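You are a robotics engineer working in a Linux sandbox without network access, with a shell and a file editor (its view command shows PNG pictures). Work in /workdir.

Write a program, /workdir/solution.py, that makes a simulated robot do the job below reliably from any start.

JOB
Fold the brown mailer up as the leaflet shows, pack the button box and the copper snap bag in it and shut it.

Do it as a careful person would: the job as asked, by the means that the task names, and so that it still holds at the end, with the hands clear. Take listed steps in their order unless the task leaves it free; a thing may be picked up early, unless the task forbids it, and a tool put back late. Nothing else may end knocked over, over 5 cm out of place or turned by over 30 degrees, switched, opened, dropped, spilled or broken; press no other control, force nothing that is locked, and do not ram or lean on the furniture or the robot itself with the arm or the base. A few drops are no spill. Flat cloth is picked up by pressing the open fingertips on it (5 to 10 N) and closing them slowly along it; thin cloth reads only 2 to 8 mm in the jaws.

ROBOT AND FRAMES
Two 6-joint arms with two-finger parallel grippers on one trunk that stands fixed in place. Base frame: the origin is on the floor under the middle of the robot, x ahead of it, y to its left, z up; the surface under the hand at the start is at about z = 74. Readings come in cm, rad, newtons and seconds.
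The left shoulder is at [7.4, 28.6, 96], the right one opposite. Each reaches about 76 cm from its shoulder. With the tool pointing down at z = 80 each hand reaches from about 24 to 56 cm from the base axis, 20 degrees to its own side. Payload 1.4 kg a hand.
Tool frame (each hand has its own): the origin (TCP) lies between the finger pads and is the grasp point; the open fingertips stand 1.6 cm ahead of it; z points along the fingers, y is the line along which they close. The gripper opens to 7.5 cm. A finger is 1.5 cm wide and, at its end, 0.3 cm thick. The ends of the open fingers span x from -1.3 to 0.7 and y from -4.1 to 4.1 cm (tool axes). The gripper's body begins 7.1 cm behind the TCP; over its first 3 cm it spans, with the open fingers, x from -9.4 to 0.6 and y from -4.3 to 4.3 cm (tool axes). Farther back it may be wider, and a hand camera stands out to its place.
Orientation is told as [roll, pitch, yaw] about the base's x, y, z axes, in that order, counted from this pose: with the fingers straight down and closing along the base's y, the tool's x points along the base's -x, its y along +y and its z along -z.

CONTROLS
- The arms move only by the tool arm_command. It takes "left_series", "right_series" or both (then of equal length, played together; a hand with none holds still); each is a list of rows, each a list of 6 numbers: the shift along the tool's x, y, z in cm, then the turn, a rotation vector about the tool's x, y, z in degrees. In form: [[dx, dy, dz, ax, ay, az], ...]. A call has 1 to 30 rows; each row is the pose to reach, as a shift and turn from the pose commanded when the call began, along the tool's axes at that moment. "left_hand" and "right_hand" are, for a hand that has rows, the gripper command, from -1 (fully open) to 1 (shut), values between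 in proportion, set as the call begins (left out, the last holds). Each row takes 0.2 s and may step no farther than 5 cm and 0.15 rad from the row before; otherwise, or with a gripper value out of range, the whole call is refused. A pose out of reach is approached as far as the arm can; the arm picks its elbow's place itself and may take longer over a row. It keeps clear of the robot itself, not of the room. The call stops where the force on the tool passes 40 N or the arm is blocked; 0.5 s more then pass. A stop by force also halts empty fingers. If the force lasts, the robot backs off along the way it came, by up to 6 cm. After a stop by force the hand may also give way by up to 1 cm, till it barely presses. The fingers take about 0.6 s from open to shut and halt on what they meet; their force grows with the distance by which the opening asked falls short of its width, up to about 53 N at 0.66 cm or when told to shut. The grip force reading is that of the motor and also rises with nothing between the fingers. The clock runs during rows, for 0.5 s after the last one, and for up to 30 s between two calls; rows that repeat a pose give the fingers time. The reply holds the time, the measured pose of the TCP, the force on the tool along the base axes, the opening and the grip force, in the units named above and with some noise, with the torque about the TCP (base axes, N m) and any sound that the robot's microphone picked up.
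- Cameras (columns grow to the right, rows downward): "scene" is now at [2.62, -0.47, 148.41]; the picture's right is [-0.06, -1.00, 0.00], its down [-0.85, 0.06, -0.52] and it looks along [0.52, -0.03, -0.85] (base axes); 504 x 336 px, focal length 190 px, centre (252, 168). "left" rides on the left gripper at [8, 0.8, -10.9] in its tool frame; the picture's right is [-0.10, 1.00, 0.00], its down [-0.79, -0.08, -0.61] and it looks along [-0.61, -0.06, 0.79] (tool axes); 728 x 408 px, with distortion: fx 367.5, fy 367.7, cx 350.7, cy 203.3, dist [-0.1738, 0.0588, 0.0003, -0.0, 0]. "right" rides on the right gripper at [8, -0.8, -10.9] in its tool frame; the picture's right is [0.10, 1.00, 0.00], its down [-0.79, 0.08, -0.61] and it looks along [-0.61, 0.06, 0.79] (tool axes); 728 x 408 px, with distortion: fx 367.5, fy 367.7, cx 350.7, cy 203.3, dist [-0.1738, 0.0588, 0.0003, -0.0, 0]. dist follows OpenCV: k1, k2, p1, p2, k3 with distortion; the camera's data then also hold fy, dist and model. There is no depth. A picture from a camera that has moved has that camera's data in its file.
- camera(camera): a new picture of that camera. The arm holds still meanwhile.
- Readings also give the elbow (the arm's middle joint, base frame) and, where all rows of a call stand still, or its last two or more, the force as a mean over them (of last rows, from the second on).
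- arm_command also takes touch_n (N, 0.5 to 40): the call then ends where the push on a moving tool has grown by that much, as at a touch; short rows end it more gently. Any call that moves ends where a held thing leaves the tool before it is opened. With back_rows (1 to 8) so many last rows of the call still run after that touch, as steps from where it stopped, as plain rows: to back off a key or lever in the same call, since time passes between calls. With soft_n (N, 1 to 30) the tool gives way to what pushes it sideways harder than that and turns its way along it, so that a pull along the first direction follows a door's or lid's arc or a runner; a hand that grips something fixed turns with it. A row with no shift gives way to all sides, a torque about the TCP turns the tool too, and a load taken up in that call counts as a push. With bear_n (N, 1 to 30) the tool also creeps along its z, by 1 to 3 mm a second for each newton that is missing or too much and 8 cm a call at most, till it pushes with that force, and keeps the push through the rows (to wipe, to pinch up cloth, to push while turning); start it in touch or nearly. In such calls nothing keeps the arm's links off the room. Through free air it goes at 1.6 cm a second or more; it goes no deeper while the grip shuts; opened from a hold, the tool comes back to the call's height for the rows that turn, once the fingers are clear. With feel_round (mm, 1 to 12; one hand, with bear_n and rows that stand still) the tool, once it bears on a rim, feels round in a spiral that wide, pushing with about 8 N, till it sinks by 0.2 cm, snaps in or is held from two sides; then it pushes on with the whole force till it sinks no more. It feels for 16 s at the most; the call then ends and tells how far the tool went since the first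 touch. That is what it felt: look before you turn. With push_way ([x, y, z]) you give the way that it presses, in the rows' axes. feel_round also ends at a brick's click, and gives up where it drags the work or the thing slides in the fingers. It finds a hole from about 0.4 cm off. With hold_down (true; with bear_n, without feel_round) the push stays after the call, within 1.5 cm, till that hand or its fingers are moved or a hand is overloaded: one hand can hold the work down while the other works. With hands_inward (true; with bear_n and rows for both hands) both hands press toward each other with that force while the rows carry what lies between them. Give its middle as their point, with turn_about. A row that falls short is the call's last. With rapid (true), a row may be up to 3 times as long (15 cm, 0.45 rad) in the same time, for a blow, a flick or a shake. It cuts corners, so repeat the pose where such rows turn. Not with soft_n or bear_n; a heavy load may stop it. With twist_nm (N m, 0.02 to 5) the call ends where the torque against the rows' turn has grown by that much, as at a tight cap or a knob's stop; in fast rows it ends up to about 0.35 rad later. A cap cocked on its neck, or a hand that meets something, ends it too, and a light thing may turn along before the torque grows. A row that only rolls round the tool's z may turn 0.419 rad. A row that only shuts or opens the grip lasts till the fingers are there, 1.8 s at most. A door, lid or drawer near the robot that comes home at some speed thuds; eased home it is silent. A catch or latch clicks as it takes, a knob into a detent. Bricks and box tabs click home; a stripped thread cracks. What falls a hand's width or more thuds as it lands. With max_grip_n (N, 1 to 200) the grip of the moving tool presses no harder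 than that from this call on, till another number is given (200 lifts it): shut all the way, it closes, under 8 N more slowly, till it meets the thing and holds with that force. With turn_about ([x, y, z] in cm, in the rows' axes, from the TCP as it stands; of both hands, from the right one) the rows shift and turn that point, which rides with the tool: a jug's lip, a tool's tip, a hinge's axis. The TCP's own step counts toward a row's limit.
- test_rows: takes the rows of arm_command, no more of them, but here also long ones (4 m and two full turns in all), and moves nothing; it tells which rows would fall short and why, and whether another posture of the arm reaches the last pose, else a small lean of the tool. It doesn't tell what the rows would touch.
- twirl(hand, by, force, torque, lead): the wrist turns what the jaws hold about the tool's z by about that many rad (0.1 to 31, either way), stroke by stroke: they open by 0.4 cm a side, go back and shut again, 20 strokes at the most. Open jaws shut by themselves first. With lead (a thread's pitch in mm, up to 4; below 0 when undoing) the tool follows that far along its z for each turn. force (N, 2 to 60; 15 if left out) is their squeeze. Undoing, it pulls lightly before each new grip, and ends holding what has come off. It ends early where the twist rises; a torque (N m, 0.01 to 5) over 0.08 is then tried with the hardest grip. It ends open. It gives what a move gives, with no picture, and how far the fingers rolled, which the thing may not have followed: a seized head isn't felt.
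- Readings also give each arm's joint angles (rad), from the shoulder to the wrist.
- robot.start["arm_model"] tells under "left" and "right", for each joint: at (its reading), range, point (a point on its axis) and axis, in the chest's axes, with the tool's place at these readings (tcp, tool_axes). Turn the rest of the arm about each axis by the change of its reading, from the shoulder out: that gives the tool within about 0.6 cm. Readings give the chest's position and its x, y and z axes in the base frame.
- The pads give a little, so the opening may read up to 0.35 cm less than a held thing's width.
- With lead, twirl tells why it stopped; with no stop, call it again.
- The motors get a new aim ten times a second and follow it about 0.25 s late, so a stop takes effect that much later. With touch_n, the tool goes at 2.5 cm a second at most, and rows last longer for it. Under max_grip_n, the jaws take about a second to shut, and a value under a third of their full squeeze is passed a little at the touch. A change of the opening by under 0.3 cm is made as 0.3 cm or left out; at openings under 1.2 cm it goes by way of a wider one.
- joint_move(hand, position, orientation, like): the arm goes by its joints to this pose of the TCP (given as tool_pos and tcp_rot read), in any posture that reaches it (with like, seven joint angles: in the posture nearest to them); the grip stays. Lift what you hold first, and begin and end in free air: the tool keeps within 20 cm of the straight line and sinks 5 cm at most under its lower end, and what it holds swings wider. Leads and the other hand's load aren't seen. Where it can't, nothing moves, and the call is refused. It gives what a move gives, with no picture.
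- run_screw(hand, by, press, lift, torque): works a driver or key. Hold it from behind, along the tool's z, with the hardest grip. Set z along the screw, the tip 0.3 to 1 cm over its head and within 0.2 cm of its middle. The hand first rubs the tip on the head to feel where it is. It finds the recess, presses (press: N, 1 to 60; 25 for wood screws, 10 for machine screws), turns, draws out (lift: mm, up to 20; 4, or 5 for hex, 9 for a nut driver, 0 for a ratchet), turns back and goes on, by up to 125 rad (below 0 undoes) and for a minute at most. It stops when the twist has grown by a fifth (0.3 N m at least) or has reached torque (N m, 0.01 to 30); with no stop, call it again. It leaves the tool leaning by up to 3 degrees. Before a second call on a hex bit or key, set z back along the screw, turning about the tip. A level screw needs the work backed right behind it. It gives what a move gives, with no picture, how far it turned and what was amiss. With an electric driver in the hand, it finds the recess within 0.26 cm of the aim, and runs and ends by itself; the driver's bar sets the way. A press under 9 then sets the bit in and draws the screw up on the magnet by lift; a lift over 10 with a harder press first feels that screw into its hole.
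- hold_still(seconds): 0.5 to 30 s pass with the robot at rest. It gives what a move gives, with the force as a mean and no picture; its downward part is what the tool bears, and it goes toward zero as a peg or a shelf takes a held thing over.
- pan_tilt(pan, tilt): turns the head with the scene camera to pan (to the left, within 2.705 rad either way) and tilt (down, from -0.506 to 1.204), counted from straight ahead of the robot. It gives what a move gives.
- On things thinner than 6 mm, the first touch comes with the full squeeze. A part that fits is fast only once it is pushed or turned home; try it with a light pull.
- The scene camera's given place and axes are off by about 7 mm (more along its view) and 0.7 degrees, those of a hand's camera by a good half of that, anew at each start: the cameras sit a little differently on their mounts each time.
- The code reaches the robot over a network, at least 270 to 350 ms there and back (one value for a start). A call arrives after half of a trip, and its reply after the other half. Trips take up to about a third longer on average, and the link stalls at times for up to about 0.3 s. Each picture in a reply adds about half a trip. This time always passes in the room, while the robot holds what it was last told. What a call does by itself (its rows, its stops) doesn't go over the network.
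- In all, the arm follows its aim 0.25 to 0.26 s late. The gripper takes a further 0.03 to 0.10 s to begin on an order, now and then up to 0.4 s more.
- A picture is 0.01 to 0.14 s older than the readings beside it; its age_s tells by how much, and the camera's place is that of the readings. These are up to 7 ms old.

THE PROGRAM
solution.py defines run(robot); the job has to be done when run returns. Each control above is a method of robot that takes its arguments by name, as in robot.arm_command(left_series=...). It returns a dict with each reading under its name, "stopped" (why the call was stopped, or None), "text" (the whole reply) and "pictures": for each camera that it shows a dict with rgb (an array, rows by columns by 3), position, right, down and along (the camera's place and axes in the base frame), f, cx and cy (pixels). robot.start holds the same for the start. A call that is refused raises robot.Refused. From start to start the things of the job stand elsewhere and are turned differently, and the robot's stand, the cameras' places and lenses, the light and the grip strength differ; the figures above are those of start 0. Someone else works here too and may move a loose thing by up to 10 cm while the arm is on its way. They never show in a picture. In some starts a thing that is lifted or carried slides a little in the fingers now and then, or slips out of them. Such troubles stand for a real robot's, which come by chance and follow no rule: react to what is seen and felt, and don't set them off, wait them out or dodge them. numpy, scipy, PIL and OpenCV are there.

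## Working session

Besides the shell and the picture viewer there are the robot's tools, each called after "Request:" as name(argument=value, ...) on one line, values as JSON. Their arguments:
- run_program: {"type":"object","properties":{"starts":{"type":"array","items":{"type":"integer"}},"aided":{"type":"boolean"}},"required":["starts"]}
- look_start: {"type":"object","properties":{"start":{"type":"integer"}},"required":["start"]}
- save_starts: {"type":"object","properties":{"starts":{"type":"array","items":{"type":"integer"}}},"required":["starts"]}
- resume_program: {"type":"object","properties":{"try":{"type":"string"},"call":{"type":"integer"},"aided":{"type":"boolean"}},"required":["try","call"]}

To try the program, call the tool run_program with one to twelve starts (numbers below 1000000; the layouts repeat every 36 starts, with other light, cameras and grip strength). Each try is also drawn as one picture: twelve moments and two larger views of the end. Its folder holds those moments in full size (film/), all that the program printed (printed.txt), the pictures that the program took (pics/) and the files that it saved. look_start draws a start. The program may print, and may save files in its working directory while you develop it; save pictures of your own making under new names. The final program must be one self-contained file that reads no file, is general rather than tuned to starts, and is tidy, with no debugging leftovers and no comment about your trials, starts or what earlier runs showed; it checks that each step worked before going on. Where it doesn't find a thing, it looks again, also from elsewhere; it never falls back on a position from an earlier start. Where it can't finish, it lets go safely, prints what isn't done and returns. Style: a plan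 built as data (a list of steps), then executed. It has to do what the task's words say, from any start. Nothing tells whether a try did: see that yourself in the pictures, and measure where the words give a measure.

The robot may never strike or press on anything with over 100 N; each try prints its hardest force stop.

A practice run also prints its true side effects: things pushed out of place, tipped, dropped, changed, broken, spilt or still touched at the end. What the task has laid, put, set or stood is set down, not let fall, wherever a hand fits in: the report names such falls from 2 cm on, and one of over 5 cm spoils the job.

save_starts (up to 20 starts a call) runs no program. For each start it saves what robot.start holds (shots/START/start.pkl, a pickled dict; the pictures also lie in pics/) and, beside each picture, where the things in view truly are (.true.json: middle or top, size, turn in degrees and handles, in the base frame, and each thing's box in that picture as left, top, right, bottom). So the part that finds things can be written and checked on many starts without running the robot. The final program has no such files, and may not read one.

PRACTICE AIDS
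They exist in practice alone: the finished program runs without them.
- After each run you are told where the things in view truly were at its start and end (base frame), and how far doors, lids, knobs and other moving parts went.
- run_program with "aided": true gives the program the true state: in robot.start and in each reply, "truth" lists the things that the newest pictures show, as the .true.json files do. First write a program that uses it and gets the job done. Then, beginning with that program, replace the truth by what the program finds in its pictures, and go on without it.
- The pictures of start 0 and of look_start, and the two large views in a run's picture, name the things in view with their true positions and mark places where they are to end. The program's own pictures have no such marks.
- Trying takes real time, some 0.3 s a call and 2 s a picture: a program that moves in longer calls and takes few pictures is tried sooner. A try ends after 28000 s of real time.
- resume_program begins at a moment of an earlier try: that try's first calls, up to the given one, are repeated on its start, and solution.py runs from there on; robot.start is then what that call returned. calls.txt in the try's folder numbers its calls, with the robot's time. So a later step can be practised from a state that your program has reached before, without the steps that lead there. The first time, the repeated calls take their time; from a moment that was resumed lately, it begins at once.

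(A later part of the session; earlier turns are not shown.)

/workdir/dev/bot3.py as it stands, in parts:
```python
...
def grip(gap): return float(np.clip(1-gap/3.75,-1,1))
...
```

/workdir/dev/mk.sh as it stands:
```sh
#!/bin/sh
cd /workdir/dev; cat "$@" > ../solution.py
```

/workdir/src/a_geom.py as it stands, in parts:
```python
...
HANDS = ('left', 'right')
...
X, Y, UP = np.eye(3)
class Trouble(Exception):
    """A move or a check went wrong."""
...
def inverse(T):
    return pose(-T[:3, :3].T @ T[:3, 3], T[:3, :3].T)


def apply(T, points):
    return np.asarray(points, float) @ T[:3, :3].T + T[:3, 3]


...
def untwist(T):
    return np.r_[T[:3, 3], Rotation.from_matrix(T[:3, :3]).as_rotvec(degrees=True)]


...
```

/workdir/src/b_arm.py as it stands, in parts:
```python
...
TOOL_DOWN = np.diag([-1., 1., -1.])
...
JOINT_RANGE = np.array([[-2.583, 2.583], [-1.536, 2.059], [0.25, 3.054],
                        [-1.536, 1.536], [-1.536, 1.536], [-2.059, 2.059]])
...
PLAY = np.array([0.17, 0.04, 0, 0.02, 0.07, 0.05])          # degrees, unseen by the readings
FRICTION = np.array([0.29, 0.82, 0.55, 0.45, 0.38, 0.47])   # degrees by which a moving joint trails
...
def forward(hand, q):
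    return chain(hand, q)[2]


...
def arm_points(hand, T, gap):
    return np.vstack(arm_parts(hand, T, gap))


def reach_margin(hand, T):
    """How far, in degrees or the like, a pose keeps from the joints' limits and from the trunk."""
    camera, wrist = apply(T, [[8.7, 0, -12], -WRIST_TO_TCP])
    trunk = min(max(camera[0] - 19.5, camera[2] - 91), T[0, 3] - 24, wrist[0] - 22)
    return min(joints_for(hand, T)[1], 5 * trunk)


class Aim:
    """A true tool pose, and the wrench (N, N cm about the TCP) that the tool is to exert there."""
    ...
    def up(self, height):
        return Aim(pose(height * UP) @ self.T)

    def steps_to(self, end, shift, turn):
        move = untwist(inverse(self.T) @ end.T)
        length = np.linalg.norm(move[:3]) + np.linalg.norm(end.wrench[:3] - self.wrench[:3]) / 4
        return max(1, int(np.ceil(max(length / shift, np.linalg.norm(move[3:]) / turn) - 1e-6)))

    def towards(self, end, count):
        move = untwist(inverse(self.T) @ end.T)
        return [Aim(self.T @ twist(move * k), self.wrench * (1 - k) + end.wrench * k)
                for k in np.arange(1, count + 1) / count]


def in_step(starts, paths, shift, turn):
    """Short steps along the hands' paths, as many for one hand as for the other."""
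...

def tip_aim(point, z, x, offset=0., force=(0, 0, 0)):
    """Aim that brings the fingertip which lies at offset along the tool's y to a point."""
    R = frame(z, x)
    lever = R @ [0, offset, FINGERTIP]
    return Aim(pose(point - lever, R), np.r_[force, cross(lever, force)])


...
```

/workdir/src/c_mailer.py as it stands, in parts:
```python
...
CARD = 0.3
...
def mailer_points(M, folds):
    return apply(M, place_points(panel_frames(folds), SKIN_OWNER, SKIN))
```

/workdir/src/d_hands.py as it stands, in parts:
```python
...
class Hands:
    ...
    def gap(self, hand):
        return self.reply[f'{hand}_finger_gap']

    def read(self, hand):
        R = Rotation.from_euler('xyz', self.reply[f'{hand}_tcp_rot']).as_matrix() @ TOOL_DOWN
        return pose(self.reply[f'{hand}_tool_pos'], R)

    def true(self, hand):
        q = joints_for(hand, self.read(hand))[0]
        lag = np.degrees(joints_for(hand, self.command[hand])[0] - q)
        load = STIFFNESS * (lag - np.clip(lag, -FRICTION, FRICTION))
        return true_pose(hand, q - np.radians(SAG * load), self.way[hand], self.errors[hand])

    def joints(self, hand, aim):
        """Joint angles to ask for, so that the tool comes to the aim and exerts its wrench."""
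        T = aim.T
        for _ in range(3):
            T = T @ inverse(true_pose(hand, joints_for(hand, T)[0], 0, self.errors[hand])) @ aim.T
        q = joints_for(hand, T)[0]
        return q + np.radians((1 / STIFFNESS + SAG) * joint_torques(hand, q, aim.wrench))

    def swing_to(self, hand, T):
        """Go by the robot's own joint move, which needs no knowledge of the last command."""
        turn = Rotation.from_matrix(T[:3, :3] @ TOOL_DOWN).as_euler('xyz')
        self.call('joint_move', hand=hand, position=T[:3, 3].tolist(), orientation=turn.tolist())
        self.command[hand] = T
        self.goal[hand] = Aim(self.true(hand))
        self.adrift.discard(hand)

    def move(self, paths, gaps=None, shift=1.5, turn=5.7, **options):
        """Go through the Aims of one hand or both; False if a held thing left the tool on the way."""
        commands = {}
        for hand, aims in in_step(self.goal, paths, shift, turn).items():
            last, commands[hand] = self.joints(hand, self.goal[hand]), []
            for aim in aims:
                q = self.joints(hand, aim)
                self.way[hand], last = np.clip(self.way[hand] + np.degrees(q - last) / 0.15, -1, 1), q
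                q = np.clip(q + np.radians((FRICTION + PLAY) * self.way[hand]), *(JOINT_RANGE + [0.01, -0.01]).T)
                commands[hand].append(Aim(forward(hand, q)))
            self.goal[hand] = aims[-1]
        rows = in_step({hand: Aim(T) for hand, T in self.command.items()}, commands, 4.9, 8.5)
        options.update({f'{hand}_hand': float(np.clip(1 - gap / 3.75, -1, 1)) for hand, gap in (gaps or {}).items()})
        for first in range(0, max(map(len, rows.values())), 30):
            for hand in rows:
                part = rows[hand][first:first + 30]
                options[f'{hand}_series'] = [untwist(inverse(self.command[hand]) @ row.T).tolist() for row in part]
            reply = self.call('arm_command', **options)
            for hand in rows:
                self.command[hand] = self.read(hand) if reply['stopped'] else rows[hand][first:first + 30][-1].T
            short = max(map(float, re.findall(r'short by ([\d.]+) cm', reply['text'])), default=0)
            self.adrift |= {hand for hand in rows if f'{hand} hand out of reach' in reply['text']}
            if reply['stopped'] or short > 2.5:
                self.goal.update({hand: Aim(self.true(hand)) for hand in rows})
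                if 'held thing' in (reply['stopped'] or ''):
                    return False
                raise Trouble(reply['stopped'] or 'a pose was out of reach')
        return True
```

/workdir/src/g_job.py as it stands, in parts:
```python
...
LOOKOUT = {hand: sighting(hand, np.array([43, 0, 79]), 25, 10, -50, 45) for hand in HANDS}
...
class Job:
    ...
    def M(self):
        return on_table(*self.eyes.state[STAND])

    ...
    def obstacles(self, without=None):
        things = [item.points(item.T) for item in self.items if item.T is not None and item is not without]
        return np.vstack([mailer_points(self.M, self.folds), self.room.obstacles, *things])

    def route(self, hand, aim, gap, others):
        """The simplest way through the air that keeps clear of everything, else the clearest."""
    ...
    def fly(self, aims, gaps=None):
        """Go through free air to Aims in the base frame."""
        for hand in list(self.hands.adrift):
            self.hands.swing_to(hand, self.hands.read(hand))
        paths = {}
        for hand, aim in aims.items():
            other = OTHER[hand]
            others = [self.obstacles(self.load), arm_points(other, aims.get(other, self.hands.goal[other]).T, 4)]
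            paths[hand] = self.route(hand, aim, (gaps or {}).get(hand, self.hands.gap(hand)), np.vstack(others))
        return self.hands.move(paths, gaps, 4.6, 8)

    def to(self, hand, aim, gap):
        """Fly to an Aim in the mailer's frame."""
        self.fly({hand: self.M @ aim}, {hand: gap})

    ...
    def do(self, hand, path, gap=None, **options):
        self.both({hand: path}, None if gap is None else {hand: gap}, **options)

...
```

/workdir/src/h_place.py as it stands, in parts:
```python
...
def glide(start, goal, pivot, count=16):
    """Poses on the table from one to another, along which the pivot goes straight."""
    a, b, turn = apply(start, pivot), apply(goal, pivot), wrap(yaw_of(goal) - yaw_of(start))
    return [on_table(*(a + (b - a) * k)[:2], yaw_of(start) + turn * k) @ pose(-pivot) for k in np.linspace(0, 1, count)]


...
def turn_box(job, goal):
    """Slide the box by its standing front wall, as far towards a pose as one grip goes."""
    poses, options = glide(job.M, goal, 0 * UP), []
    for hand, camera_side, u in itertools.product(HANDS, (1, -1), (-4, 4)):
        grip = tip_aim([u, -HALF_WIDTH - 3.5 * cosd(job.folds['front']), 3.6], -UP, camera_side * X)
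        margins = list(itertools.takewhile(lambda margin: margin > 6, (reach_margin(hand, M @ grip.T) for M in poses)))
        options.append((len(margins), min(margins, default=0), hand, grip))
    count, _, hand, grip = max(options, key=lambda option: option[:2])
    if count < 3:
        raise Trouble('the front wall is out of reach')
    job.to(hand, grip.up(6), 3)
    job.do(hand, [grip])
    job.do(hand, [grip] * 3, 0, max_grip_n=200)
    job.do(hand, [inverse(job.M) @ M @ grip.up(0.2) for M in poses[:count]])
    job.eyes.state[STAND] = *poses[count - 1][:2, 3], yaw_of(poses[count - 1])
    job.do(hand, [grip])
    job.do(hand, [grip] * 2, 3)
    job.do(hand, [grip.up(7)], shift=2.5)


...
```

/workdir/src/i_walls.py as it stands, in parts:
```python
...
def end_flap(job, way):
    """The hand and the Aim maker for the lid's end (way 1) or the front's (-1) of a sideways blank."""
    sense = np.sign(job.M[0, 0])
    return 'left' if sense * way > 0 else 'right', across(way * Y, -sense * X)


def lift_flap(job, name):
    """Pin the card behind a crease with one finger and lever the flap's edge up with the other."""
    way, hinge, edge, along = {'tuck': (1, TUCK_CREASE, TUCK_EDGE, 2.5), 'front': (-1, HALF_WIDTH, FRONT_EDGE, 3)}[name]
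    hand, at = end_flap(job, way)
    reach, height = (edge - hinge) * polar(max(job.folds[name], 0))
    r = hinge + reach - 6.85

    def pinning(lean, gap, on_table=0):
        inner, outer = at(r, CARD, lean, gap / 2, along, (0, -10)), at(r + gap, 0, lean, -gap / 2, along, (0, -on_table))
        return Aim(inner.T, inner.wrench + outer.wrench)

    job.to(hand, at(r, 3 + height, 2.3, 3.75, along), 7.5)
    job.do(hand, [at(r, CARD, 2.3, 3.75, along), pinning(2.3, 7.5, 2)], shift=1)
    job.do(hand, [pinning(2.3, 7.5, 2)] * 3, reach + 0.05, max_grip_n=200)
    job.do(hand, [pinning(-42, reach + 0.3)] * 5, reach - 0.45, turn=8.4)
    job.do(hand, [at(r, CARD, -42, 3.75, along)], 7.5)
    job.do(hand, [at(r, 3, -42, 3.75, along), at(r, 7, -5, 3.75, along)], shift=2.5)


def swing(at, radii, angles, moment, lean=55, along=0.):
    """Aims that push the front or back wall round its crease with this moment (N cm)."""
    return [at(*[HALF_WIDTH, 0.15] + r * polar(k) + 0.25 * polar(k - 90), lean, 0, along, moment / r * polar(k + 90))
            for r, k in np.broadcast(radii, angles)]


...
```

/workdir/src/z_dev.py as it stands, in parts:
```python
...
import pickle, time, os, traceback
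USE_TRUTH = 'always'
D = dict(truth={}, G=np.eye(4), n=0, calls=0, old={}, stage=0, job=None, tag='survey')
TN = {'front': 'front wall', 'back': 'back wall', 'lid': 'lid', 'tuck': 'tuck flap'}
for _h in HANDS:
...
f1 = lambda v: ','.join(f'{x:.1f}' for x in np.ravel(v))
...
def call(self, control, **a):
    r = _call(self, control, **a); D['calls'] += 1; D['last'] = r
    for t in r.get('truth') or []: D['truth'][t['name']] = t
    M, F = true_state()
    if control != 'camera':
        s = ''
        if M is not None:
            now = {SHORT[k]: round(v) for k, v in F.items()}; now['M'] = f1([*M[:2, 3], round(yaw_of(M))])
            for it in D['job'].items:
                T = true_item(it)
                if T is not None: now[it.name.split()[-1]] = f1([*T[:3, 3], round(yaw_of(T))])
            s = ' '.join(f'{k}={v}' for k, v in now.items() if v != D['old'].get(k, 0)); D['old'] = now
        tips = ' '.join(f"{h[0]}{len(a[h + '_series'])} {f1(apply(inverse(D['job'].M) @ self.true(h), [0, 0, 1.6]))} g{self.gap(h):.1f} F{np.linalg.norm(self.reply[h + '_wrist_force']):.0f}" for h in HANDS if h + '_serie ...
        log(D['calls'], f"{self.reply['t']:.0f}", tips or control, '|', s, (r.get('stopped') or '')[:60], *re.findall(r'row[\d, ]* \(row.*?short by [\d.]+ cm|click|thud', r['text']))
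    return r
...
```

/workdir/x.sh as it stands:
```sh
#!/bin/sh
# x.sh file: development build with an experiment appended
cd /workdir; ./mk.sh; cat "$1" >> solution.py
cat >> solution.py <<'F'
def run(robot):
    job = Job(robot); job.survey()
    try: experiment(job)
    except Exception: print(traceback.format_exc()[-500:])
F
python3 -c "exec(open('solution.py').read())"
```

```bash
cd /workdir && python3 - <<'E'
s=open('src/d_hands.py').read()
a=s.index('    def swing_to')
s=s[:a]+'''    def swing_to(self, hand, T):
        """Go by the robot's own joint move, which needs no knowledge of the last command."""
        turn = Rotation.from_matrix(T[:3, :3] @ TOOL_DOWN).as_euler('xyz')
        self.call('joint_move', hand=hand, position=T[:3, 3].tolist(), orientation=turn.tolist())
        self.command[hand] = T
        self.goal[hand] = Aim(self.true(hand))
        self.adrift.discard(hand)

    def move(self, paths, gaps=None, shift=1.5, turn=5.7, **options):
        """Go through the Aims of one hand or both; False if a held thing left the tool on the way."""
        commands = {}
        for hand, aims in eased(self.goal, in_step(self.goal, paths, shift, turn)).items():
            last, commands[hand] = self.joints(hand, self.goal[hand]), []
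            for aim in aims:
                q = self.joints(hand, aim)
                self.way[hand], last = np.clip(self.way[hand] + np.degrees(q - last) / 0.15, -1, 1), q
                q = np.clip(q + np.radians((FRICTION + PLAY) * self.way[hand]), *(JOINT_RANGE + [0.01, -0.01]).T)
                commands[hand].append(Aim(forward(hand, q)))
            self.goal[hand] = aims[-1]
        options.update({f'{hand}_hand': float(np.clip(1 - gap / 3.75, -1, 1)) for hand, gap in (gaps or {}).items()})
        stop = self.play(commands, options)
        if stop:
            self.goal = {hand: Aim(self.true(hand)) for hand in HANDS}
        if stop and 'held thing' not in stop:
            raise Trouble(stop)
        return not stop

    def play(self, rows, options):
        """Send commanded poses, and go on after a jolt or two; gives the reason if it had to stop."""
        jolts = 0
        while any(rows.values()):
            rows = in_step({hand: Aim(T) for hand, T in self.command.items()}, rows, 4.9, 8.5)
            series = {f'{hand}_series': [untwist(inverse(self.command[hand]) @ row.T).tolist() for row in path[:30]]
                      for hand, path in rows.items()}
            reply = self.call('arm_command', **series, **options)
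            stop = reply['stopped']
            self.adrift |= {hand for hand in rows if f'{hand} hand out of reach' in reply['text']}
            if not stop:
                self.command.update({hand: path[:30][-1].T for hand, path in rows.items()})
                rows = {hand: path[30:] for hand, path in rows.items()}
                if max(map(float, re.findall(r'short by ([\\d.]+) cm', reply['text'])), default=0) > 2.5:
                    self.command.update({hand: self.read(hand) for hand in self.adrift})
                    return 'a pose was out of reach'
                continue
            row, jolts = re.search(r'row (\\d+)', stop), jolts + 1
            rows = {hand: rows[hand][int(row[1]) - 1:] if row and hand in rows else [Aim(T)]
                    for hand, T in self.command.items()}
            self.command = {hand: self.read(hand) for hand in HANDS}
            if jolts > 2 or not row or 'force' not in stop:
                return stop
            back = in_step({hand: Aim(T) for hand, T in self.command.items()},
                           {hand: path[:1] for hand, path in rows.items()}, 1.2, 3)
            rows = {hand: back[hand] + path[1:] for hand, path in rows.items()}
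'''
open('src/d_hands.py','w').write(s)
s=open('src/b_arm.py').read()
s=s.replace('''def tip_aim(''','''def eased(starts, steps):
    """The same steps with the last one slowed down by halves, lest the arm overshoot."""
    lasts = {hand: [starts[hand], *path][-2:] for hand, path in steps.items()}
    halvings = int(np.log2(max(a.steps_to(b, 0.3, 1) for a, b in lasts.values()))) * EASE
    for hand, (a, b) in lasts.items():
        slow = list(itertools.accumulate([b] * halvings, lambda here, end: here.towards(end, 2)[0], initial=a))
        steps[hand][-1:] = slow[1:] + [b]
    return steps


def tip_aim(''',1)
open('src/b_arm.py','w').write(s)
s=open('src/g_job.py').read()
s=s.replace('''        for hand in list(self.hands.adrift):
            self.hands.swing_to(hand, self.hands.read(hand))
        paths = {}
''','''        paths, hands = {}, self.hands
''')
s=s.replace('''            others = [self.obstacles(self.load), arm_points(other, aims.get(other, self.hands.goal[other]).T, 4)]
            paths[hand] = self.route(hand, aim, (gaps or {}).get(hand, self.hands.gap(hand)), np.vstack(others))
        return self.hands.move(paths, gaps, 4.6, 8)
''','''            others = [self.obstacles(self.load), arm_points(other, aims.get(other, hands.goal[other]).T, 4)]
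            paths[hand] = self.route(hand, aim, (gaps or {}).get(hand, hands.gap(hand)), np.vstack(others))
        hands.move(paths, gaps, 4.6, 8)
        for hand in aims:
            if hand in hands.adrift or np.linalg.norm((hands.read(hand) - hands.command[hand])[:3, 3]) > 2.5:
                with contextlib.suppress(Trouble):
                    hands.swing_to(hand, hands.command[hand])
''')
open('src/g_job.py','w').write(s)
s=open('src/i_walls.py').read()
a=s.index("    job.to(hand, at(r, 3 + height"); b=s.index("def swing(")
s=s[:a]+'''    top = next((lean for lean in range(-42, -20, 3) if reach_margin(hand, job.M @ pinning(lean, 6).T) > 8), -21)
    job.to(hand, at(r, 3 + height, 2.3, 3.75, along), 7.5)
    job.do(hand, [at(r, CARD, 2.3, 3.75, along), pinning(2.3, 7.5, 4)], shift=1)
    job.do(hand, [pinning(2.6, 6.6, 4)] * 9, reach - 0.45, max_grip_n=15)
    job.do(hand, [pinning(top, 6.3)] * 5, turn=8.4)
    job.do(hand, [at(r, CARD, top, 3.75, along)], 7.5, max_grip_n=200)
    job.do(hand, [at(r, 2, top + 5, 3.75, along), at(r, 7, 0, 3.75, along)], shift=2.5)


'''+s[b:]
s=s.replace("along, (0, -10)), at(r + gap","along, (0, -12)), at(r + gap")
open('src/i_walls.py','w').write(s)
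s=open('src/h_place.py').read()
s=s.replace('''    poses, options = glide(job.M, goal, 0 * UP), []
''','''    poses, options = glide(job.M, goal, 0 * UP), []
    behind = mailer_points(np.eye(4), job.folds)
    behind = cKDTree(behind[behind[:, 1] > 2])

    def room(hand, M, grip):
        clear = min(behind.query(apply(inverse(M), arm_points(hand, M @ aim.T, 3)))[0].min() for aim in (grip, grip.up(6)))
        return min(reach_margin(hand, M @ grip.T), reach_margin(hand, M @ grip.up(6).T) + 4, 4 * clear - 4)

''')
s=s.replace("(reach_margin(hand, M @ grip.T) for M in poses)))","(room(hand, M, grip) for M in poses)))")
open('src/h_place.py','w').write(s)
s=open('src/z_dev.py').read()
s=s.replace("USE_TRUTH = 'always'\n","USE_TRUTH = 'always'\nEASE = 1\n")
s=s.replace(""" g{self.gap(h):.1f} F""",""" e{f1(D['job'].M[:3, :3].T @ (apply(self.true(h), [0, 0, 1.6]) - apply(self.goal[h].T, [0, 0, 1.6])))} g{self.gap(h):.1f} F""")
open('src/z_dev.py','w').write(s)
E
cat > dev/x3.py <<'E'
def experiment(job):
  global EASE
  H=job.hands
  for EASE in (0,1):
    for way in (1,-1):
        hand, at = end_flap(job, way); r=20 if way>0 else 4.4; o=[]
        def e(): o.append(f1(job.M[:3,:3].T@(apply(H.true(hand),[0,0,1.6])-apply(H.goal[hand].T,[0,0,1.6]))))
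        job.to(hand, at(r, 5, 2.3, 3.75, 3), 7.5); e()
        job.do(hand,[at(r, 2, 2.3, 3.75, 3)],shift=1); e()
        job.to(hand, at(r+9.6, 9, 55, 0, 2.3), 0); e()
        job.do(hand, [at(r+8, 2.6, 55, 0, 2.3), at(r+5.5, 2.6, 55, 0, 2.3)], shift=1.2); e()
        job.do(hand, [at(r+8, 2.6, 55, 0, 2.3)], shift=1.2); e()
        job.do(hand, [at(r+8, 6.6, 55, 0, 2.3)], shift=2); e()
        job.fly({hand:LOOKOUT[hand]}); e()
        print(EASE,hand,*o,sep='  ')
E
./x.sh dev/x3.py
```

```text
(no output)
```

Request:
resume_program(try="086_start24", call=38, aided=true)

```text
start 24: the program ran to its end; ended at 148 s after 28 calls; force stops 0; side effects: none; picture: runs/087_start24/film.png
truly, at the start (base frame, cm): brown mailer middle [45.8, -5.1, 74.1], turned -87.0 degrees; button box middle [59.3, -34.9, 74.9], turned 127.0 degrees; brown mailer inside top [46.2, -5.1, 74.3], turned -87.0 degrees; copper snap bag middle [69.8, 17.9, 74.9], turned -75.0 degrees; knurled mast rod middle [41.5, -61.0, 81.0], turned -90.0 degrees; plain mast rod middle [41.5, -66.5, 81.0], turned -90.0 degrees; peg block middle [41.5, -66.0, 75.2], turned -90.0 degrees; teal thread cone middle [51.5, -59.2, 79.6], turned 120.0 degrees; black thumb nut middle [41.5, -71.5, 76.1], turned -90.0 degrees; orange thread cone middle [51.5, -68.5, 79.6], turned -20.0 degrees; purple thread cone middle [61.0, -59.2, 79.6], turned 50.0 degrees; yellow thread cone middle [61.0, -68.5, 79.6], turned -90.0 degrees; brown mailer left inner wall middle [44.8, 13.4, 74.1], turned to -0.0 degrees (shut 90.0, open 0.0); brown mailer right inner wall middle [46.7, -23.7, 74.1], turned to -0.0 degrees (shut 90.0, open 0.0); brown mailer left wall top middle [45.0,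 10.2, 74.1], turned to -0.0 degrees (shut 90.0, open 0.0); brown mailer right wall top middle [46.6, -20.4, 74.1], turned to -0.0 degrees (shut 90.0, open 0.0)
truly, at the end (base frame, cm): brown mailer middle [44.5, -7.0, 74.2], turned -7.0 degrees; button box middle [59.3, -34.9, 74.9], turned 127.0 degrees; brown mailer inside top [44.6, -6.6, 74.3], turned -7.0 degrees; copper snap bag middle [69.8, 17.9, 74.9], turned -75.0 degrees; brown mailer left front ear middle [32.9, -13.7, 74.2], turned to 0.0 degrees (shut 90.0, open 0.0); brown mailer left lid wing middle [36.5, 10.3, 74.2], turned to 0.1 degrees (shut 90.0, open 0.0); brown mailer front wall middle [43.6, -15.1, 74.2], turned to 0.1 degrees (shut 90.0, open 0.0); brown mailer left outer wall middle [32.7, -5.6, 74.1], turned to -0.2 degrees (shut 90.0, open 0.0); brown mailer left wall top middle [29.3, -5.2, 74.1], turned to 0.1 degrees (shut 90.0, open 0.0); brown mailer left inner wall middle [26.1, -4.8, 74.1], turned to 0.0 degrees (shut 90.0, open 0.0); brown mailer tuck flap middle [47.3, 16.8, 74.2], turned to 0.1 degrees (shut 90.0, open 0.0); brown mailer left back ear middle [34.8, 2.3, 74.2], turned to 0.1 degrees (shut 90.0, open 0.0); brown mailer lid middle [46.4, 9.1, 74.2], turned to 0.0 degrees (shut 90.0, open 0.0); brown mailer right front ear middle [54.3, -16.3, 74.2], turned to 0.2 degrees (shut 90.0, open 0.0); brown mailer back wall middle [45.5, 1.2, 74.2], turned to -0.1 degrees (shut 90.0, open 0.0); brown mailer right outer wall middle [56.3, -8.4, 74.2], turned to -0.0 degrees (shut 90.0, open 0.0)
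truly, parts that move: brown mailer left inner wall turns from 90 (shut) to 0 (open) degrees: -0 at the start, -0 to -0 on the way, 0 at the end; brown mailer right inner wall turns from 90 (shut) to 0 (open) degrees: -0 at the start, -0 to -0 on the way, 0 at the end; brown mailer left wall top turns from 90 (shut) to 0 (open) degrees: -0 at the start, -0 to 0.1 on the way, 0.1 at the end; brown mailer right wall top turns from 90 (shut) to 0 (open) degrees: -0 at the start, -0 to 0.2 on the way, 0.2 at the end; brown mailer left front ear turns from 90 (shut) to 0 (open) degrees: -0 at the start, -0 to -0 on the way, 0 at the end; brown mailer right front ear turns from 90 (shut) to 0 (open) degrees: -0 at the start, -0.1 to 0.2 on the way, 0.2 at the end; brown mailer right outer wall turns from 90 (shut) to 0 (open) degrees: -0 at the start, -0 to -0 on the way, -0 at the end; brown mailer front wall turns from 90 (shut) to 0 (open) degrees: 0 at the start, 0 to 0.1 on the way, 0.1 at the end
0  left  0.2,-0.2,-0.0  -0.0,-0.2,-0.0  -0.1,0.0,-0.0  -0.2,0.0,-0.1  -0.2,-0.0,-0.0  -0.2,0.1,0.1  -0.0,0.0,0.0
0  right  -0.3,-0.0,0.0  -0.2,-0.0,-0.1  -0.1,0.1,-0.1  0.0,-0.1,-0.0  0.1,-0.0,-0.1  0.2,-0.0,-0.2  0.1,-0.2,0.3
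1  left  0.0,-0.0,0.1  -0.1,-0.1,-0.2  0.0,-0.0,-0.2  -0.2,-0.0,-0.3  -0.1,-0.1,-0.0  -0.1,0.0,-0.1  -0.1,-0.0,0.1
1  right  0.1,0.1,-0.1  -0.2,-0.0,-0.1  0.1,-0.1,-0.2  -0.2,-0.0,-0.0  -0.1,-0.0,-0.1  -0.1,-0.1,-0.0  0.1,0.0,0.1
```

```bash
cd /workdir; ls; ls src dev runs | head -150; wc -l src/*; cat mk.sh x.sh lg.sh
```

```text
dev
kin.py
lay.py
lg.sh
mk.sh
pics
runs
shots
solution.py
src
start0
v
x.sh
dev:
arm.py
bot2.py
bot3.py
cal.pkl
cam.py
dry.py
e1.py
e10.py
e11.py
e12.py
e13.py
e14.py
e15.py
e16.py
e17.py
e18.py
e2.py
e3.py
e4.py
e5.py
e6.py
e7.py
e8.py
e9.py
fit.py
g1.py
lay2.py
lay3.py
lib.py
mk.sh
model.py
mont.py
off.py
pk.py
pnp.pkl
self.pkl
shape.py
show.sh
states
steps.py
t1.py
t10.py
t11.py
t12.py
t13.py
t14.py
t15.py
t16.py
t17.py
t18.py
t2.py
t3.py
t4.py
t5.py
t6.py
t7.py
t8.py
t9.py
u1.py
u2.py
u3.py
u4.py
u5.py
u6.py
v1.py
v2.py
v3.py
v4.py
v5.py
v6.py
v7.py
v8.py
v9.py
x1.py
x2.py
x3.py
zoom.py

runs:
003_start21
004_start21
005_start21
006_start21
007_start21
008_start21
009_start21
010_start21
011_start21
012_start21
013_start21
014_start21
015_start21
016_start21
016_start3
016_start31
017_start21
018_start21
019_start21
020_start21
021_start21
022_start31
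023_start31
024_start21
025_start21
026_start21
027_start21
028_start31
029_start21
030_start31
031_start21
032_start21
033_start21
034_start31
035_start31
036_start31
037_start31
038_start31
039_start31
040_start31
041_start31
042_start31
043_start31
044_start31
045_start31
046_start31
047_start31
048_start31
049_start31
050_start31
051_start31
052_start31
053_start31
054_start31
055_start31
056_start31
057_start31
058_start31
059_start31
060_start31
061_start31
062_start31
063_start31
064_start31
065_start31
066_start31
067_start31
068_start31
069_start31
070_start31
  115 src/a_geom.py
  192 src/b_arm.py
   74 src/c_mailer.py
  101 src/d_hands.py
  292 src/e_vision.py
   68 src/f_items.py
  146 src/g_job.py
  117 src/h_place.py
  180 src/i_walls.py
  140 src/j_pack.py
  109 src/k_lid.py
   86 src/l_plan.py
  119 src/z_dev.py
 1739 total
#!/bin/sh
# mk.sh [lines to append]: development build
cd /workdir; cat src/[a-z]_*.py > solution.py; for l in "$@"; do echo "$l" >> solution.py; done; python3 -m pyflakes solution.py 2>/dev/null | grep -v redefinition | head; python3 -c "exec(open('solution.py').read())"
#!/bin/sh
# x.sh file: development build with an experiment appended
cd /workdir; ./mk.sh; cat "$1" >> solution.py
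cat >> solution.py <<'F'
def run(robot):
    job = Job(robot); job.survey()
    try: experiment(job)
    except Exception: print(traceback.format_exc()[-500:])
F
python3 -c "exec(open('solution.py').read())"
#!/bin/sh
awk -v a=$2 -v b=$3 '$1+0>=a && $1+0<=b' /workdir/runs/$1*/log.txt | grep -v "hold_still | *$" | cut -c1-${4:-150}; echo
```

```bash
cd /workdir; cat src/a_geom.py src/b_arm.py src/c_mailer.py
```

```text
"""Fold a roll-end mailer from its flat blank, pack two things in it and shut it.

Lengths are in cm, angles in degrees (joint angles in rad), forces in N.  The mailer's frame has its
origin on the table under the middle of the bottom, u along the front wall and v towards the lid.
The arms are soft, so every move is an Aim: a true tool pose and the wrench to be exerted there.
"""
import contextlib
import itertools
import re
from collections import namedtuple

import cv2
import numpy as np
from scipy.linalg import block_diag
from scipy.ndimage import distance_transform_edt, gaussian_filter, map_coordinates
from scipy.spatial import cKDTree
from scipy.spatial.transform import Rotation

TABLE = 74.0
HANDS = ('left', 'right')
SIDE = {'left': -1, 'right': 1}
OTHER = {'left': 'right', 'right': 'left'}
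X, Y, UP = np.eye(3)


class Trouble(Exception):
    """A move or a check went wrong."""


# ---------------------------------------------------------------------------------------- geometry

def sind(a):
    return np.sin(np.radians(a))


def cosd(a):
    return np.cos(np.radians(a))


def wrap(a):
    return (a + 180) % 360 - 180


def unit(v):
    return np.asarray(v, float) / np.linalg.norm(v)


def cross(a, b):
    return np.array([a[1] * b[2] - a[2] * b[1], a[2] * b[0] - a[0] * b[2], a[0] * b[1] - a[1] * b[0]])


def polar(a):
    return np.array([cosd(a), sind(a)])


def rot(axis, a):
    x, y, z = unit(axis)
    K = np.array([[0, -z, y], [z, 0, -x], [-y, x, 0]])
    return np.eye(3) + sind(a) * K + (1 - cosd(a)) * K @ K


def pose(point, R=np.eye(3)):
    T = np.eye(4)
    T[:3, :3], T[:3, 3] = R, point
    return T


def on_table(x, y, yaw):
    return pose([x, y, TABLE], rot(UP, yaw))


def about(point, axis, a):
    """Turn by a about a line."""
    R = rot(axis, a)
    return pose(point - R @ point, R)


def inverse(T):
    return pose(-T[:3, :3].T @ T[:3, 3], T[:3, :3].T)


def apply(T, points):
    return np.asarray(points, float) @ T[:3, :3].T + T[:3, 3]


def frame(z, x):
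    """Axes with this z and with x as near to the given x as can be."""
    z = unit(z)
    x = unit(x - z * np.dot(x, z))
    return np.column_stack([x, cross(z, x), z])


def twist(v):
    return pose(v[:3], Rotation.from_rotvec(v[3:6], degrees=True).as_matrix())


def untwist(T):
    return np.r_[T[:3, 3], Rotation.from_matrix(T[:3, :3]).as_rotvec(degrees=True)]


def yaw_of(T):
    return np.degrees(np.arctan2(T[1, 0], T[0, 0]))


def inside(polygon, points):
    a, b = polygon[None], np.roll(polygon, -1, 0)[None]
    x, y = points[:, :1], points[:, 1:2]
    crossing = a[..., 0] + (y - a[..., 1]) * (b[..., 0] - a[..., 0]) / (b[..., 1] - a[..., 1] + 1e-12)
    return (((a[..., 1] > y) != (b[..., 1] > y)) & (x < crossing)).sum(1) % 2 == 1


def grid(*axes):
    return np.stack(np.meshgrid(*axes, indexing='ij'), -1).reshape(-1, len(axes))


# ----------------------------------------------------------------------------------------- the arm

TOOL_DOWN = np.diag([-1., 1., -1.])
UPPER_ARM, FOREARM, ELBOW_BEND, WRIST_LINK = 26.4, 25.224, 0.2402, 7.4
WRIST_TO_TCP = np.array([4.4, 0, 16.63])
FINGERTIP = 1.6
JOINT_RANGE = np.array([[-2.583, 2.583], [-1.536, 2.059], [0.25, 3.054],
                        [-1.536, 1.536], [-1.536, 1.536], [-2.059, 2.059]])
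STIFFNESS = np.array([1.3, 1.3, 1.3, 0.19, 0.19, 0.18])     # N m a degree, in the motors' control
SAG = np.array([0, 0.04, 0.03, 0.7, 0.65, 0])               # degrees a N m, unseen by the readings
PLAY = np.array([0.17, 0.04, 0, 0.02, 0.07, 0.05])          # degrees, unseen by the readings
FRICTION = np.array([0.29, 0.82, 0.55, 0.45, 0.38, 0.47])   # degrees by which a moving joint trails


def arm_base(hand):
    return np.array([6., -30. * SIDE[hand], 96.])


def chain(hand, q):
    """Points on the six joint axes, the axes and the tool's pose."""
    ahead = np.array([np.cos(q[0]), np.sin(q[0]), 0])
    across = np.array([-ahead[1], ahead[0], 0])
    upper, fore, link = (np.sin(a) * ahead + np.cos(a) * UP
                         for a in (q[1], q[1] + q[2] - ELBOW_BEND, q[1] + q[2] + q[3]))
    points = np.cumsum([arm_base(hand), 2 * ahead, UPPER_ARM * upper, FOREARM * fore,
                        WRIST_LINK * link, 0 * UP], axis=0)
    z = link * np.cos(q[4]) + across * np.sin(q[4])
    x0 = cross(across, link)
    x = x0 * np.cos(q[5]) + cross(z, x0) * np.sin(q[5])
    R = np.column_stack([x, cross(z, x), z])
    return points, np.array([UP, across, across, across, -x0, z]), pose(points[4] + R @ WRIST_TO_TCP, R)


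def forward(hand, q):
    return chain(hand, q)[2]


def joints_for(hand, T):
    """Joint angles for a tool pose, and by how many degrees they keep from their limits."""
    x, z = T[:3, 0], T[:3, 2]
    wrist = T[:3, 3] - T[:3, :3] @ WRIST_TO_TCP - arm_base(hand)
    yaw = np.arctan2(wrist[1], wrist[0])
    ahead = np.array([np.cos(yaw), np.sin(yaw), 0])
    across = np.array([-ahead[1], ahead[0], 0])
    link = unit(z - across * (z @ across))
    out, up = (wrist - WRIST_LINK * link) @ ahead - 2, (wrist - WRIST_LINK * link)[2]
    span = np.hypot(out, up)
    bend = np.arccos(np.clip((span**2 - UPPER_ARM**2 - FOREARM**2) / (2 * UPPER_ARM * FOREARM), -1, 1))
    shoulder = np.arctan2(out, up) - np.arctan2(FOREARM * np.sin(bend), UPPER_ARM + FOREARM * np.cos(bend))
    pitch = np.arctan2(link @ ahead, link[2]) % (2 * np.pi) - shoulder - bend - ELBOW_BEND
    x0 = cross(across, link)
    q = np.array([yaw, shoulder, bend + ELBOW_BEND, pitch, np.arcsin(np.clip(z @ across, -1, 1)),
                  np.arctan2(cross(x0, x) @ z, x0 @ x)])
    margin = np.degrees(np.minimum(q - JOINT_RANGE[:, 0], JOINT_RANGE[:, 1] - q)).min()
    return q, min(margin, 8 * (UPPER_ARM + FOREARM - span))


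def joint_torques(hand, q, wrench):
    """N m at the joints for a wrench (N, N cm) at the TCP."""
    points, axes, T = chain(hand, q)
    return (np.cross(axes, T[:3, 3] - points) @ wrench[:3] + axes @ wrench[3:]) / 100


def weight_torques(hand, q):
    points, axes, T = chain(hand, q)
    middles = np.array([points[0], points[1:3].mean(0), points[2:4].mean(0), points[3:5].mean(0),
                        points[4], apply(T, [-3, 0, -10])])
    masses = np.array([0, 1.2, 1.0, 0.4, 0.4, 0.8])
    beyond = np.cumsum(masses[::-1])[::-1, None]
    levers = np.cumsum((masses[:, None] * middles)[::-1], axis=0)[::-1] - beyond * points
    return 0.0981 * (levers[:, 0] * axes[:, 1] - levers[:, 1] * axes[:, 0])


def true_pose(hand, q, way, errors):
    """Where the tool truly is at these readings; errors: six joint offsets and a twist of the stand."""
    bent = q + np.radians(errors[:6] + SAG * weight_torques(hand, q) - PLAY * way)
    return pose([35, 0, TABLE]) @ twist(errors[6:12]) @ pose([-35, 0, -TABLE]) @ forward(hand, bent)


def joint_path(hand, start, end, step):
    a, b = joints_for(hand, start)[0], joints_for(hand, end)[0]
    count = int(np.abs(b - a).max() / step) + 1
    return [forward(hand, a + (b - a) * k / count) for k in range(1, count)] + [end]


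def rod(a, b, radius, rings):
    a, b = np.asarray(a, float), np.asarray(b, float)
    R = frame(b - a, np.eye(3)[np.abs(b - a).argmin()])
    ring = radius * polar(np.arange(0, 360, 36)).T @ R[:, :2].T
    return np.vstack([a + (b - a) * t + ring for t in np.linspace(0, 1, rings)])


FINGER = np.array([(x, y, FINGERTIP - d) for d in np.linspace(0, 8.1, 8)
                   for x in np.linspace(0.7, -0.65 - 0.87 * d, 2 + int(d / 1.5))
                   for y in (0, np.interp(d, [0, 4.5, 7.5], [0.3, 1.2, 2.5]))])
RAIL = grid(np.linspace(-9.4, 0.6, 6), np.linspace(-4.3, 4.3, 5), [-7.1, -9.3])
GRIPPER_MOTOR = rod([-4.4, 0, -10], [-4.4, 0, -19.5], 3, 5)
CAMERA_ARM = np.vstack([rod([-1, 0, -12.6], [7, 0, -12.4], 0.7, 4), rod([8, 0, -11], [9.4, 0, -12.9], 1.8, 2)])


def arm_parts(hand, T, gap):
    """Points on the skin of an arm: one array for each convex part, the two fingers first."""
    points, axes, _ = chain(hand, joints_for(hand, T)[0])
    tool = [(FINGER + [0, gap / 2, 0]) * [1, s, 1] for s in (1, -1)]
    tool += [RAIL, GRIPPER_MOTOR, CAMERA_ARM - [0, 0.8 * SIDE[hand], 0]]
    return [apply(T, part) for part in tool] + [
        rod(points[4] + 4 * axes[4], points[4] + 9.5 * axes[4], 3, 3),
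        rod(points[3] - 3.5 * axes[3], points[3] + 3.5 * axes[3], 3.2, 3),
        rod(points[3], points[2], 3.5, 8), rod(points[2], points[1], 4.5, 4)]


def arm_points(hand, T, gap):
    return np.vstack(arm_parts(hand, T, gap))


def reach_margin(hand, T):
    """How far, in degrees or the like, a pose keeps from the joints' limits and from the trunk."""
    camera, wrist = apply(T, [[8.7, 0, -12], -WRIST_TO_TCP])
    trunk = min(max(camera[0] - 19.5, camera[2] - 91), T[0, 3] - 24, wrist[0] - 22)
    return min(joints_for(hand, T)[1], 5 * trunk)


class Aim:
    """A true tool pose, and the wrench (N, N cm about the TCP) that the tool is to exert there."""
    __array_ufunc__ = None

    def __init__(self, T, wrench=np.zeros(6)):
        self.T, self.wrench = T, wrench

    def __rmatmul__(self, M):
        return Aim(M @ self.T, (self.wrench.reshape(2, 3) @ M[:3, :3].T).ravel())

    def back(self, distance):
        """The same pose drawn back along the fingers, in free air."""
        return Aim(self.T @ pose([0, 0, -distance]))

    def up(self, height):
        return Aim(pose(height * UP) @ self.T)

    def steps_to(self, end, shift, turn):
        move = untwist(inverse(self.T) @ end.T)
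        length = np.linalg.norm(move[:3]) + np.linalg.norm(end.wrench[:3] - self.wrench[:3]) / 4
        return max(1, int(np.ceil(max(length / shift, np.linalg.norm(move[3:]) / turn) - 1e-6)))

    def towards(self, end, count):
        move = untwist(inverse(self.T) @ end.T)
        return [Aim(self.T @ twist(move * k), self.wrench * (1 - k) + end.wrench * k)
                for k in np.arange(1, count + 1) / count]


def in_step(starts, paths, shift, turn):
    """Short steps along the hands' paths, as many for one hand as for the other."""
    steps = {hand: [starts[hand]] for hand in paths}
    for k in range(max(map(len, paths.values()))):
        ends = {hand: path[min(k, len(path) - 1)] for hand, path in paths.items()}
        count = max(steps[hand][-1].steps_to(end, shift, turn) for hand, end in ends.items())
        for hand, end in ends.items():
            steps[hand] += steps[hand][-1].towards(end, count)
    return {hand: path[1:] for hand, path in steps.items()}


def eased(starts, steps):
    """The same steps with the last one slowed down by halves, lest the arm overshoot."""
    lasts = {hand: [starts[hand], *path][-2:] for hand, path in steps.items()}
    halvings = int(np.log2(max(a.steps_to(b, 0.3, 1) for a, b in lasts.values()))) * EASE
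    for hand, (a, b) in lasts.items():
        slow = list(itertools.accumulate([b] * halvings, lambda here, end: here.towards(end, 2)[0], initial=a))
        steps[hand][-1:] = slow[1:] + [b]
    return steps


def tip_aim(point, z, x, offset=0., force=(0, 0, 0)):
    """Aim that brings the fingertip which lies at offset along the tool's y to a point."""
    R = frame(z, x)
    lever = R @ [0, offset, FINGERTIP]
    return Aim(pose(point - lever, R), np.r_[force, cross(lever, force)])


def tip_on(point, z, x, force=(0, 0, 0)):
    """Aim that sets the lowest corner of the shut fingers on a level surface."""
    R = frame(z, x)
    return tip_aim(point + UP * (0.65 * abs(R[2, 0]) + 0.17 * abs(R[2, 1])), z, x, 0, force)


def sighting(hand, target, lean, pitch, roll, distance):
    """Aim from which a hand's camera sees a point just above the fingers."""
    R = rot(X, SIDE[hand] * lean) @ rot(Y, -pitch) @ TOOL_DOWN @ rot(UP, SIDE[hand] * roll)
    return Aim(pose(target - R @ (distance * np.array([-sind(24), 0, cosd(24)]) + [8, 0, -10.9]), R))


PARKED = {hand: Aim(pose([27, -38 * s, 97], rot(UP, -20 * s) @ rot(Y, -20) @ TOOL_DOWN))
          for hand, s in SIDE.items()}
# -------------------------------------------------------------------------------------- the mailer

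CARD = 0.3
HALF_LENGTH, HALF_WIDTH = 8.83, 5.17
FRONT_EDGE, LID_CREASE, TUCK_CREASE, TUCK_EDGE = 11.21, 11.27, 21.2, 26.75
EAR_CREASE, WING_CREASE = 8.47, 7.73
LID_HINGE = np.array([0, 5.2, 6.25])
LID_DEPTH = TUCK_CREASE - LID_CREASE


def arc(u, v, radius, start, end):
    return [tuple([u, v] + radius * polar(a)) for a in np.linspace(start, end, 5)]


def make_panels():
    """Name: parent, a point on the crease, the way across the crease, outline on the flat blank."""
    panels = {
        'bottom': (None, (0, 0), (0, 1), [(-8.83, -5.17), (8.83, -5.17), (8.83, 5.17), (-8.83, 5.17)]),
        'front': ('bottom', (0, -5.17), (0, -1), [(-8.5, -5.17), (-8.5, -11.21), *arc(0, -11.21, 1.12, 180, 0),
                                                  (8.5, -11.21), (8.5, -5.17)]),
        'back': ('bottom', (0, 5.17), (0, 1), [(-8.5, 5.17), (8.5, 5.17), (8.5, 11.3), (-8.5, 11.3)]),
        'lid': ('back', (0, 11.27), (0, 1), [(-7.73, 11.27), (7.73, 11.27), (7.73, 21.2), (-7.73, 21.2)]),
        'tuck': ('lid', (0, 21.2), (0, 1), [(7.29, 21.2), *arc(5.09, 24.55, 2.2, 0, 90),
                                            *arc(-5.09, 24.55, 2.2, 90, 180), (-7.29, 21.2)])}
    paired = {
        'outer': ('bottom', [(8.83, -5.33), (14.93, -5.33), (14.93, 5.33), (8.83, 5.33)]),
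        'top': ('outer', [(14.93, -5.33), (15.6, -5.33), (15.6, 5.33), (14.93, 5.33)]),
        'inner': ('top', [(15.6, -4.94), (21.59, -4.65), (21.59, 4.65), (15.6, 4.94)]),
        'back ear': ('back', [(8.47, 5.6), (12.9, 5.6), (13.25, 5.95), (13.25, 9.6), (10.7, 11.02), (8.47, 11.19)]),
        'front ear': ('front', [(8.47, -11.09), (10.7, -10.94), (13.23, -9.5), (13.23, -5.92), (12.9, -5.57),
                                (8.47, -5.57)]),
        'wing': ('lid', [(7.73, 11.6), (8.7, 11.8), (9.6, 12.15), (10.5, 12.8), (11.3, 13.6), (12.2, 14.77),
                         (12.95, 16.0), (12.95, 18.97), (7.73, 20.83)])}
    for hand, s in SIDE.items():
        for name, (parent, outline) in paired.items():
            parent = f'{hand} {parent}' if parent in paired else parent
            panels[f'{hand} {name}'] = (parent, (s * outline[0][0], 0), (s, 0), [(s * u, v) for u, v in outline][::s])
    return panels


PANELS = make_panels()
NAMES = list(PANELS)
PARENT = [-1] + [NAMES.index(PANELS[name][0]) for name in NAMES[1:]]
CARRIES = np.linalg.inv(np.eye(len(NAMES)) - np.equal.outer(range(len(NAMES)), PARENT)) > 0.5
CREASE_POINT = np.array([[*p[1], 0.] for p in PANELS.values()])
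CREASE_AXIS = np.array([[p[2][1], -p[2][0], 0.] for p in PANELS.values()])
OUTLINES = [np.array(p[3]) for p in PANELS.values()]


def panel_frames(folds):
    """Frames that take points of the flat blank to the folded mailer; folds: name -> angle."""
    frames = [pose([0, 0, CARD / 2])]
    for i in range(1, len(NAMES)):
        frames.append(frames[PARENT[i]] @ about(CREASE_POINT[i], CREASE_AXIS[i], folds.get(NAMES[i], 0)))
    return np.array(frames)


def place_points(frames, owners, points):
    return np.einsum('nij,nj->ni', frames[owners, :3, :3], points) + frames[owners, :3, 3]


def make_skin():
    points = grid(np.arange(-21.5, 22, 0.6), np.arange(-11.1, 27, 0.6), [0.])
    found = [np.flatnonzero(inside(outline, points)) for outline in OUTLINES]
    return np.repeat(np.arange(len(NAMES)), [len(k) for k in found]), points[np.concatenate(found)]


SKIN_OWNER, SKIN = make_skin()


def mailer_points(M, folds):
    return apply(M, place_points(panel_frames(folds), SKIN_OWNER, SKIN))
```

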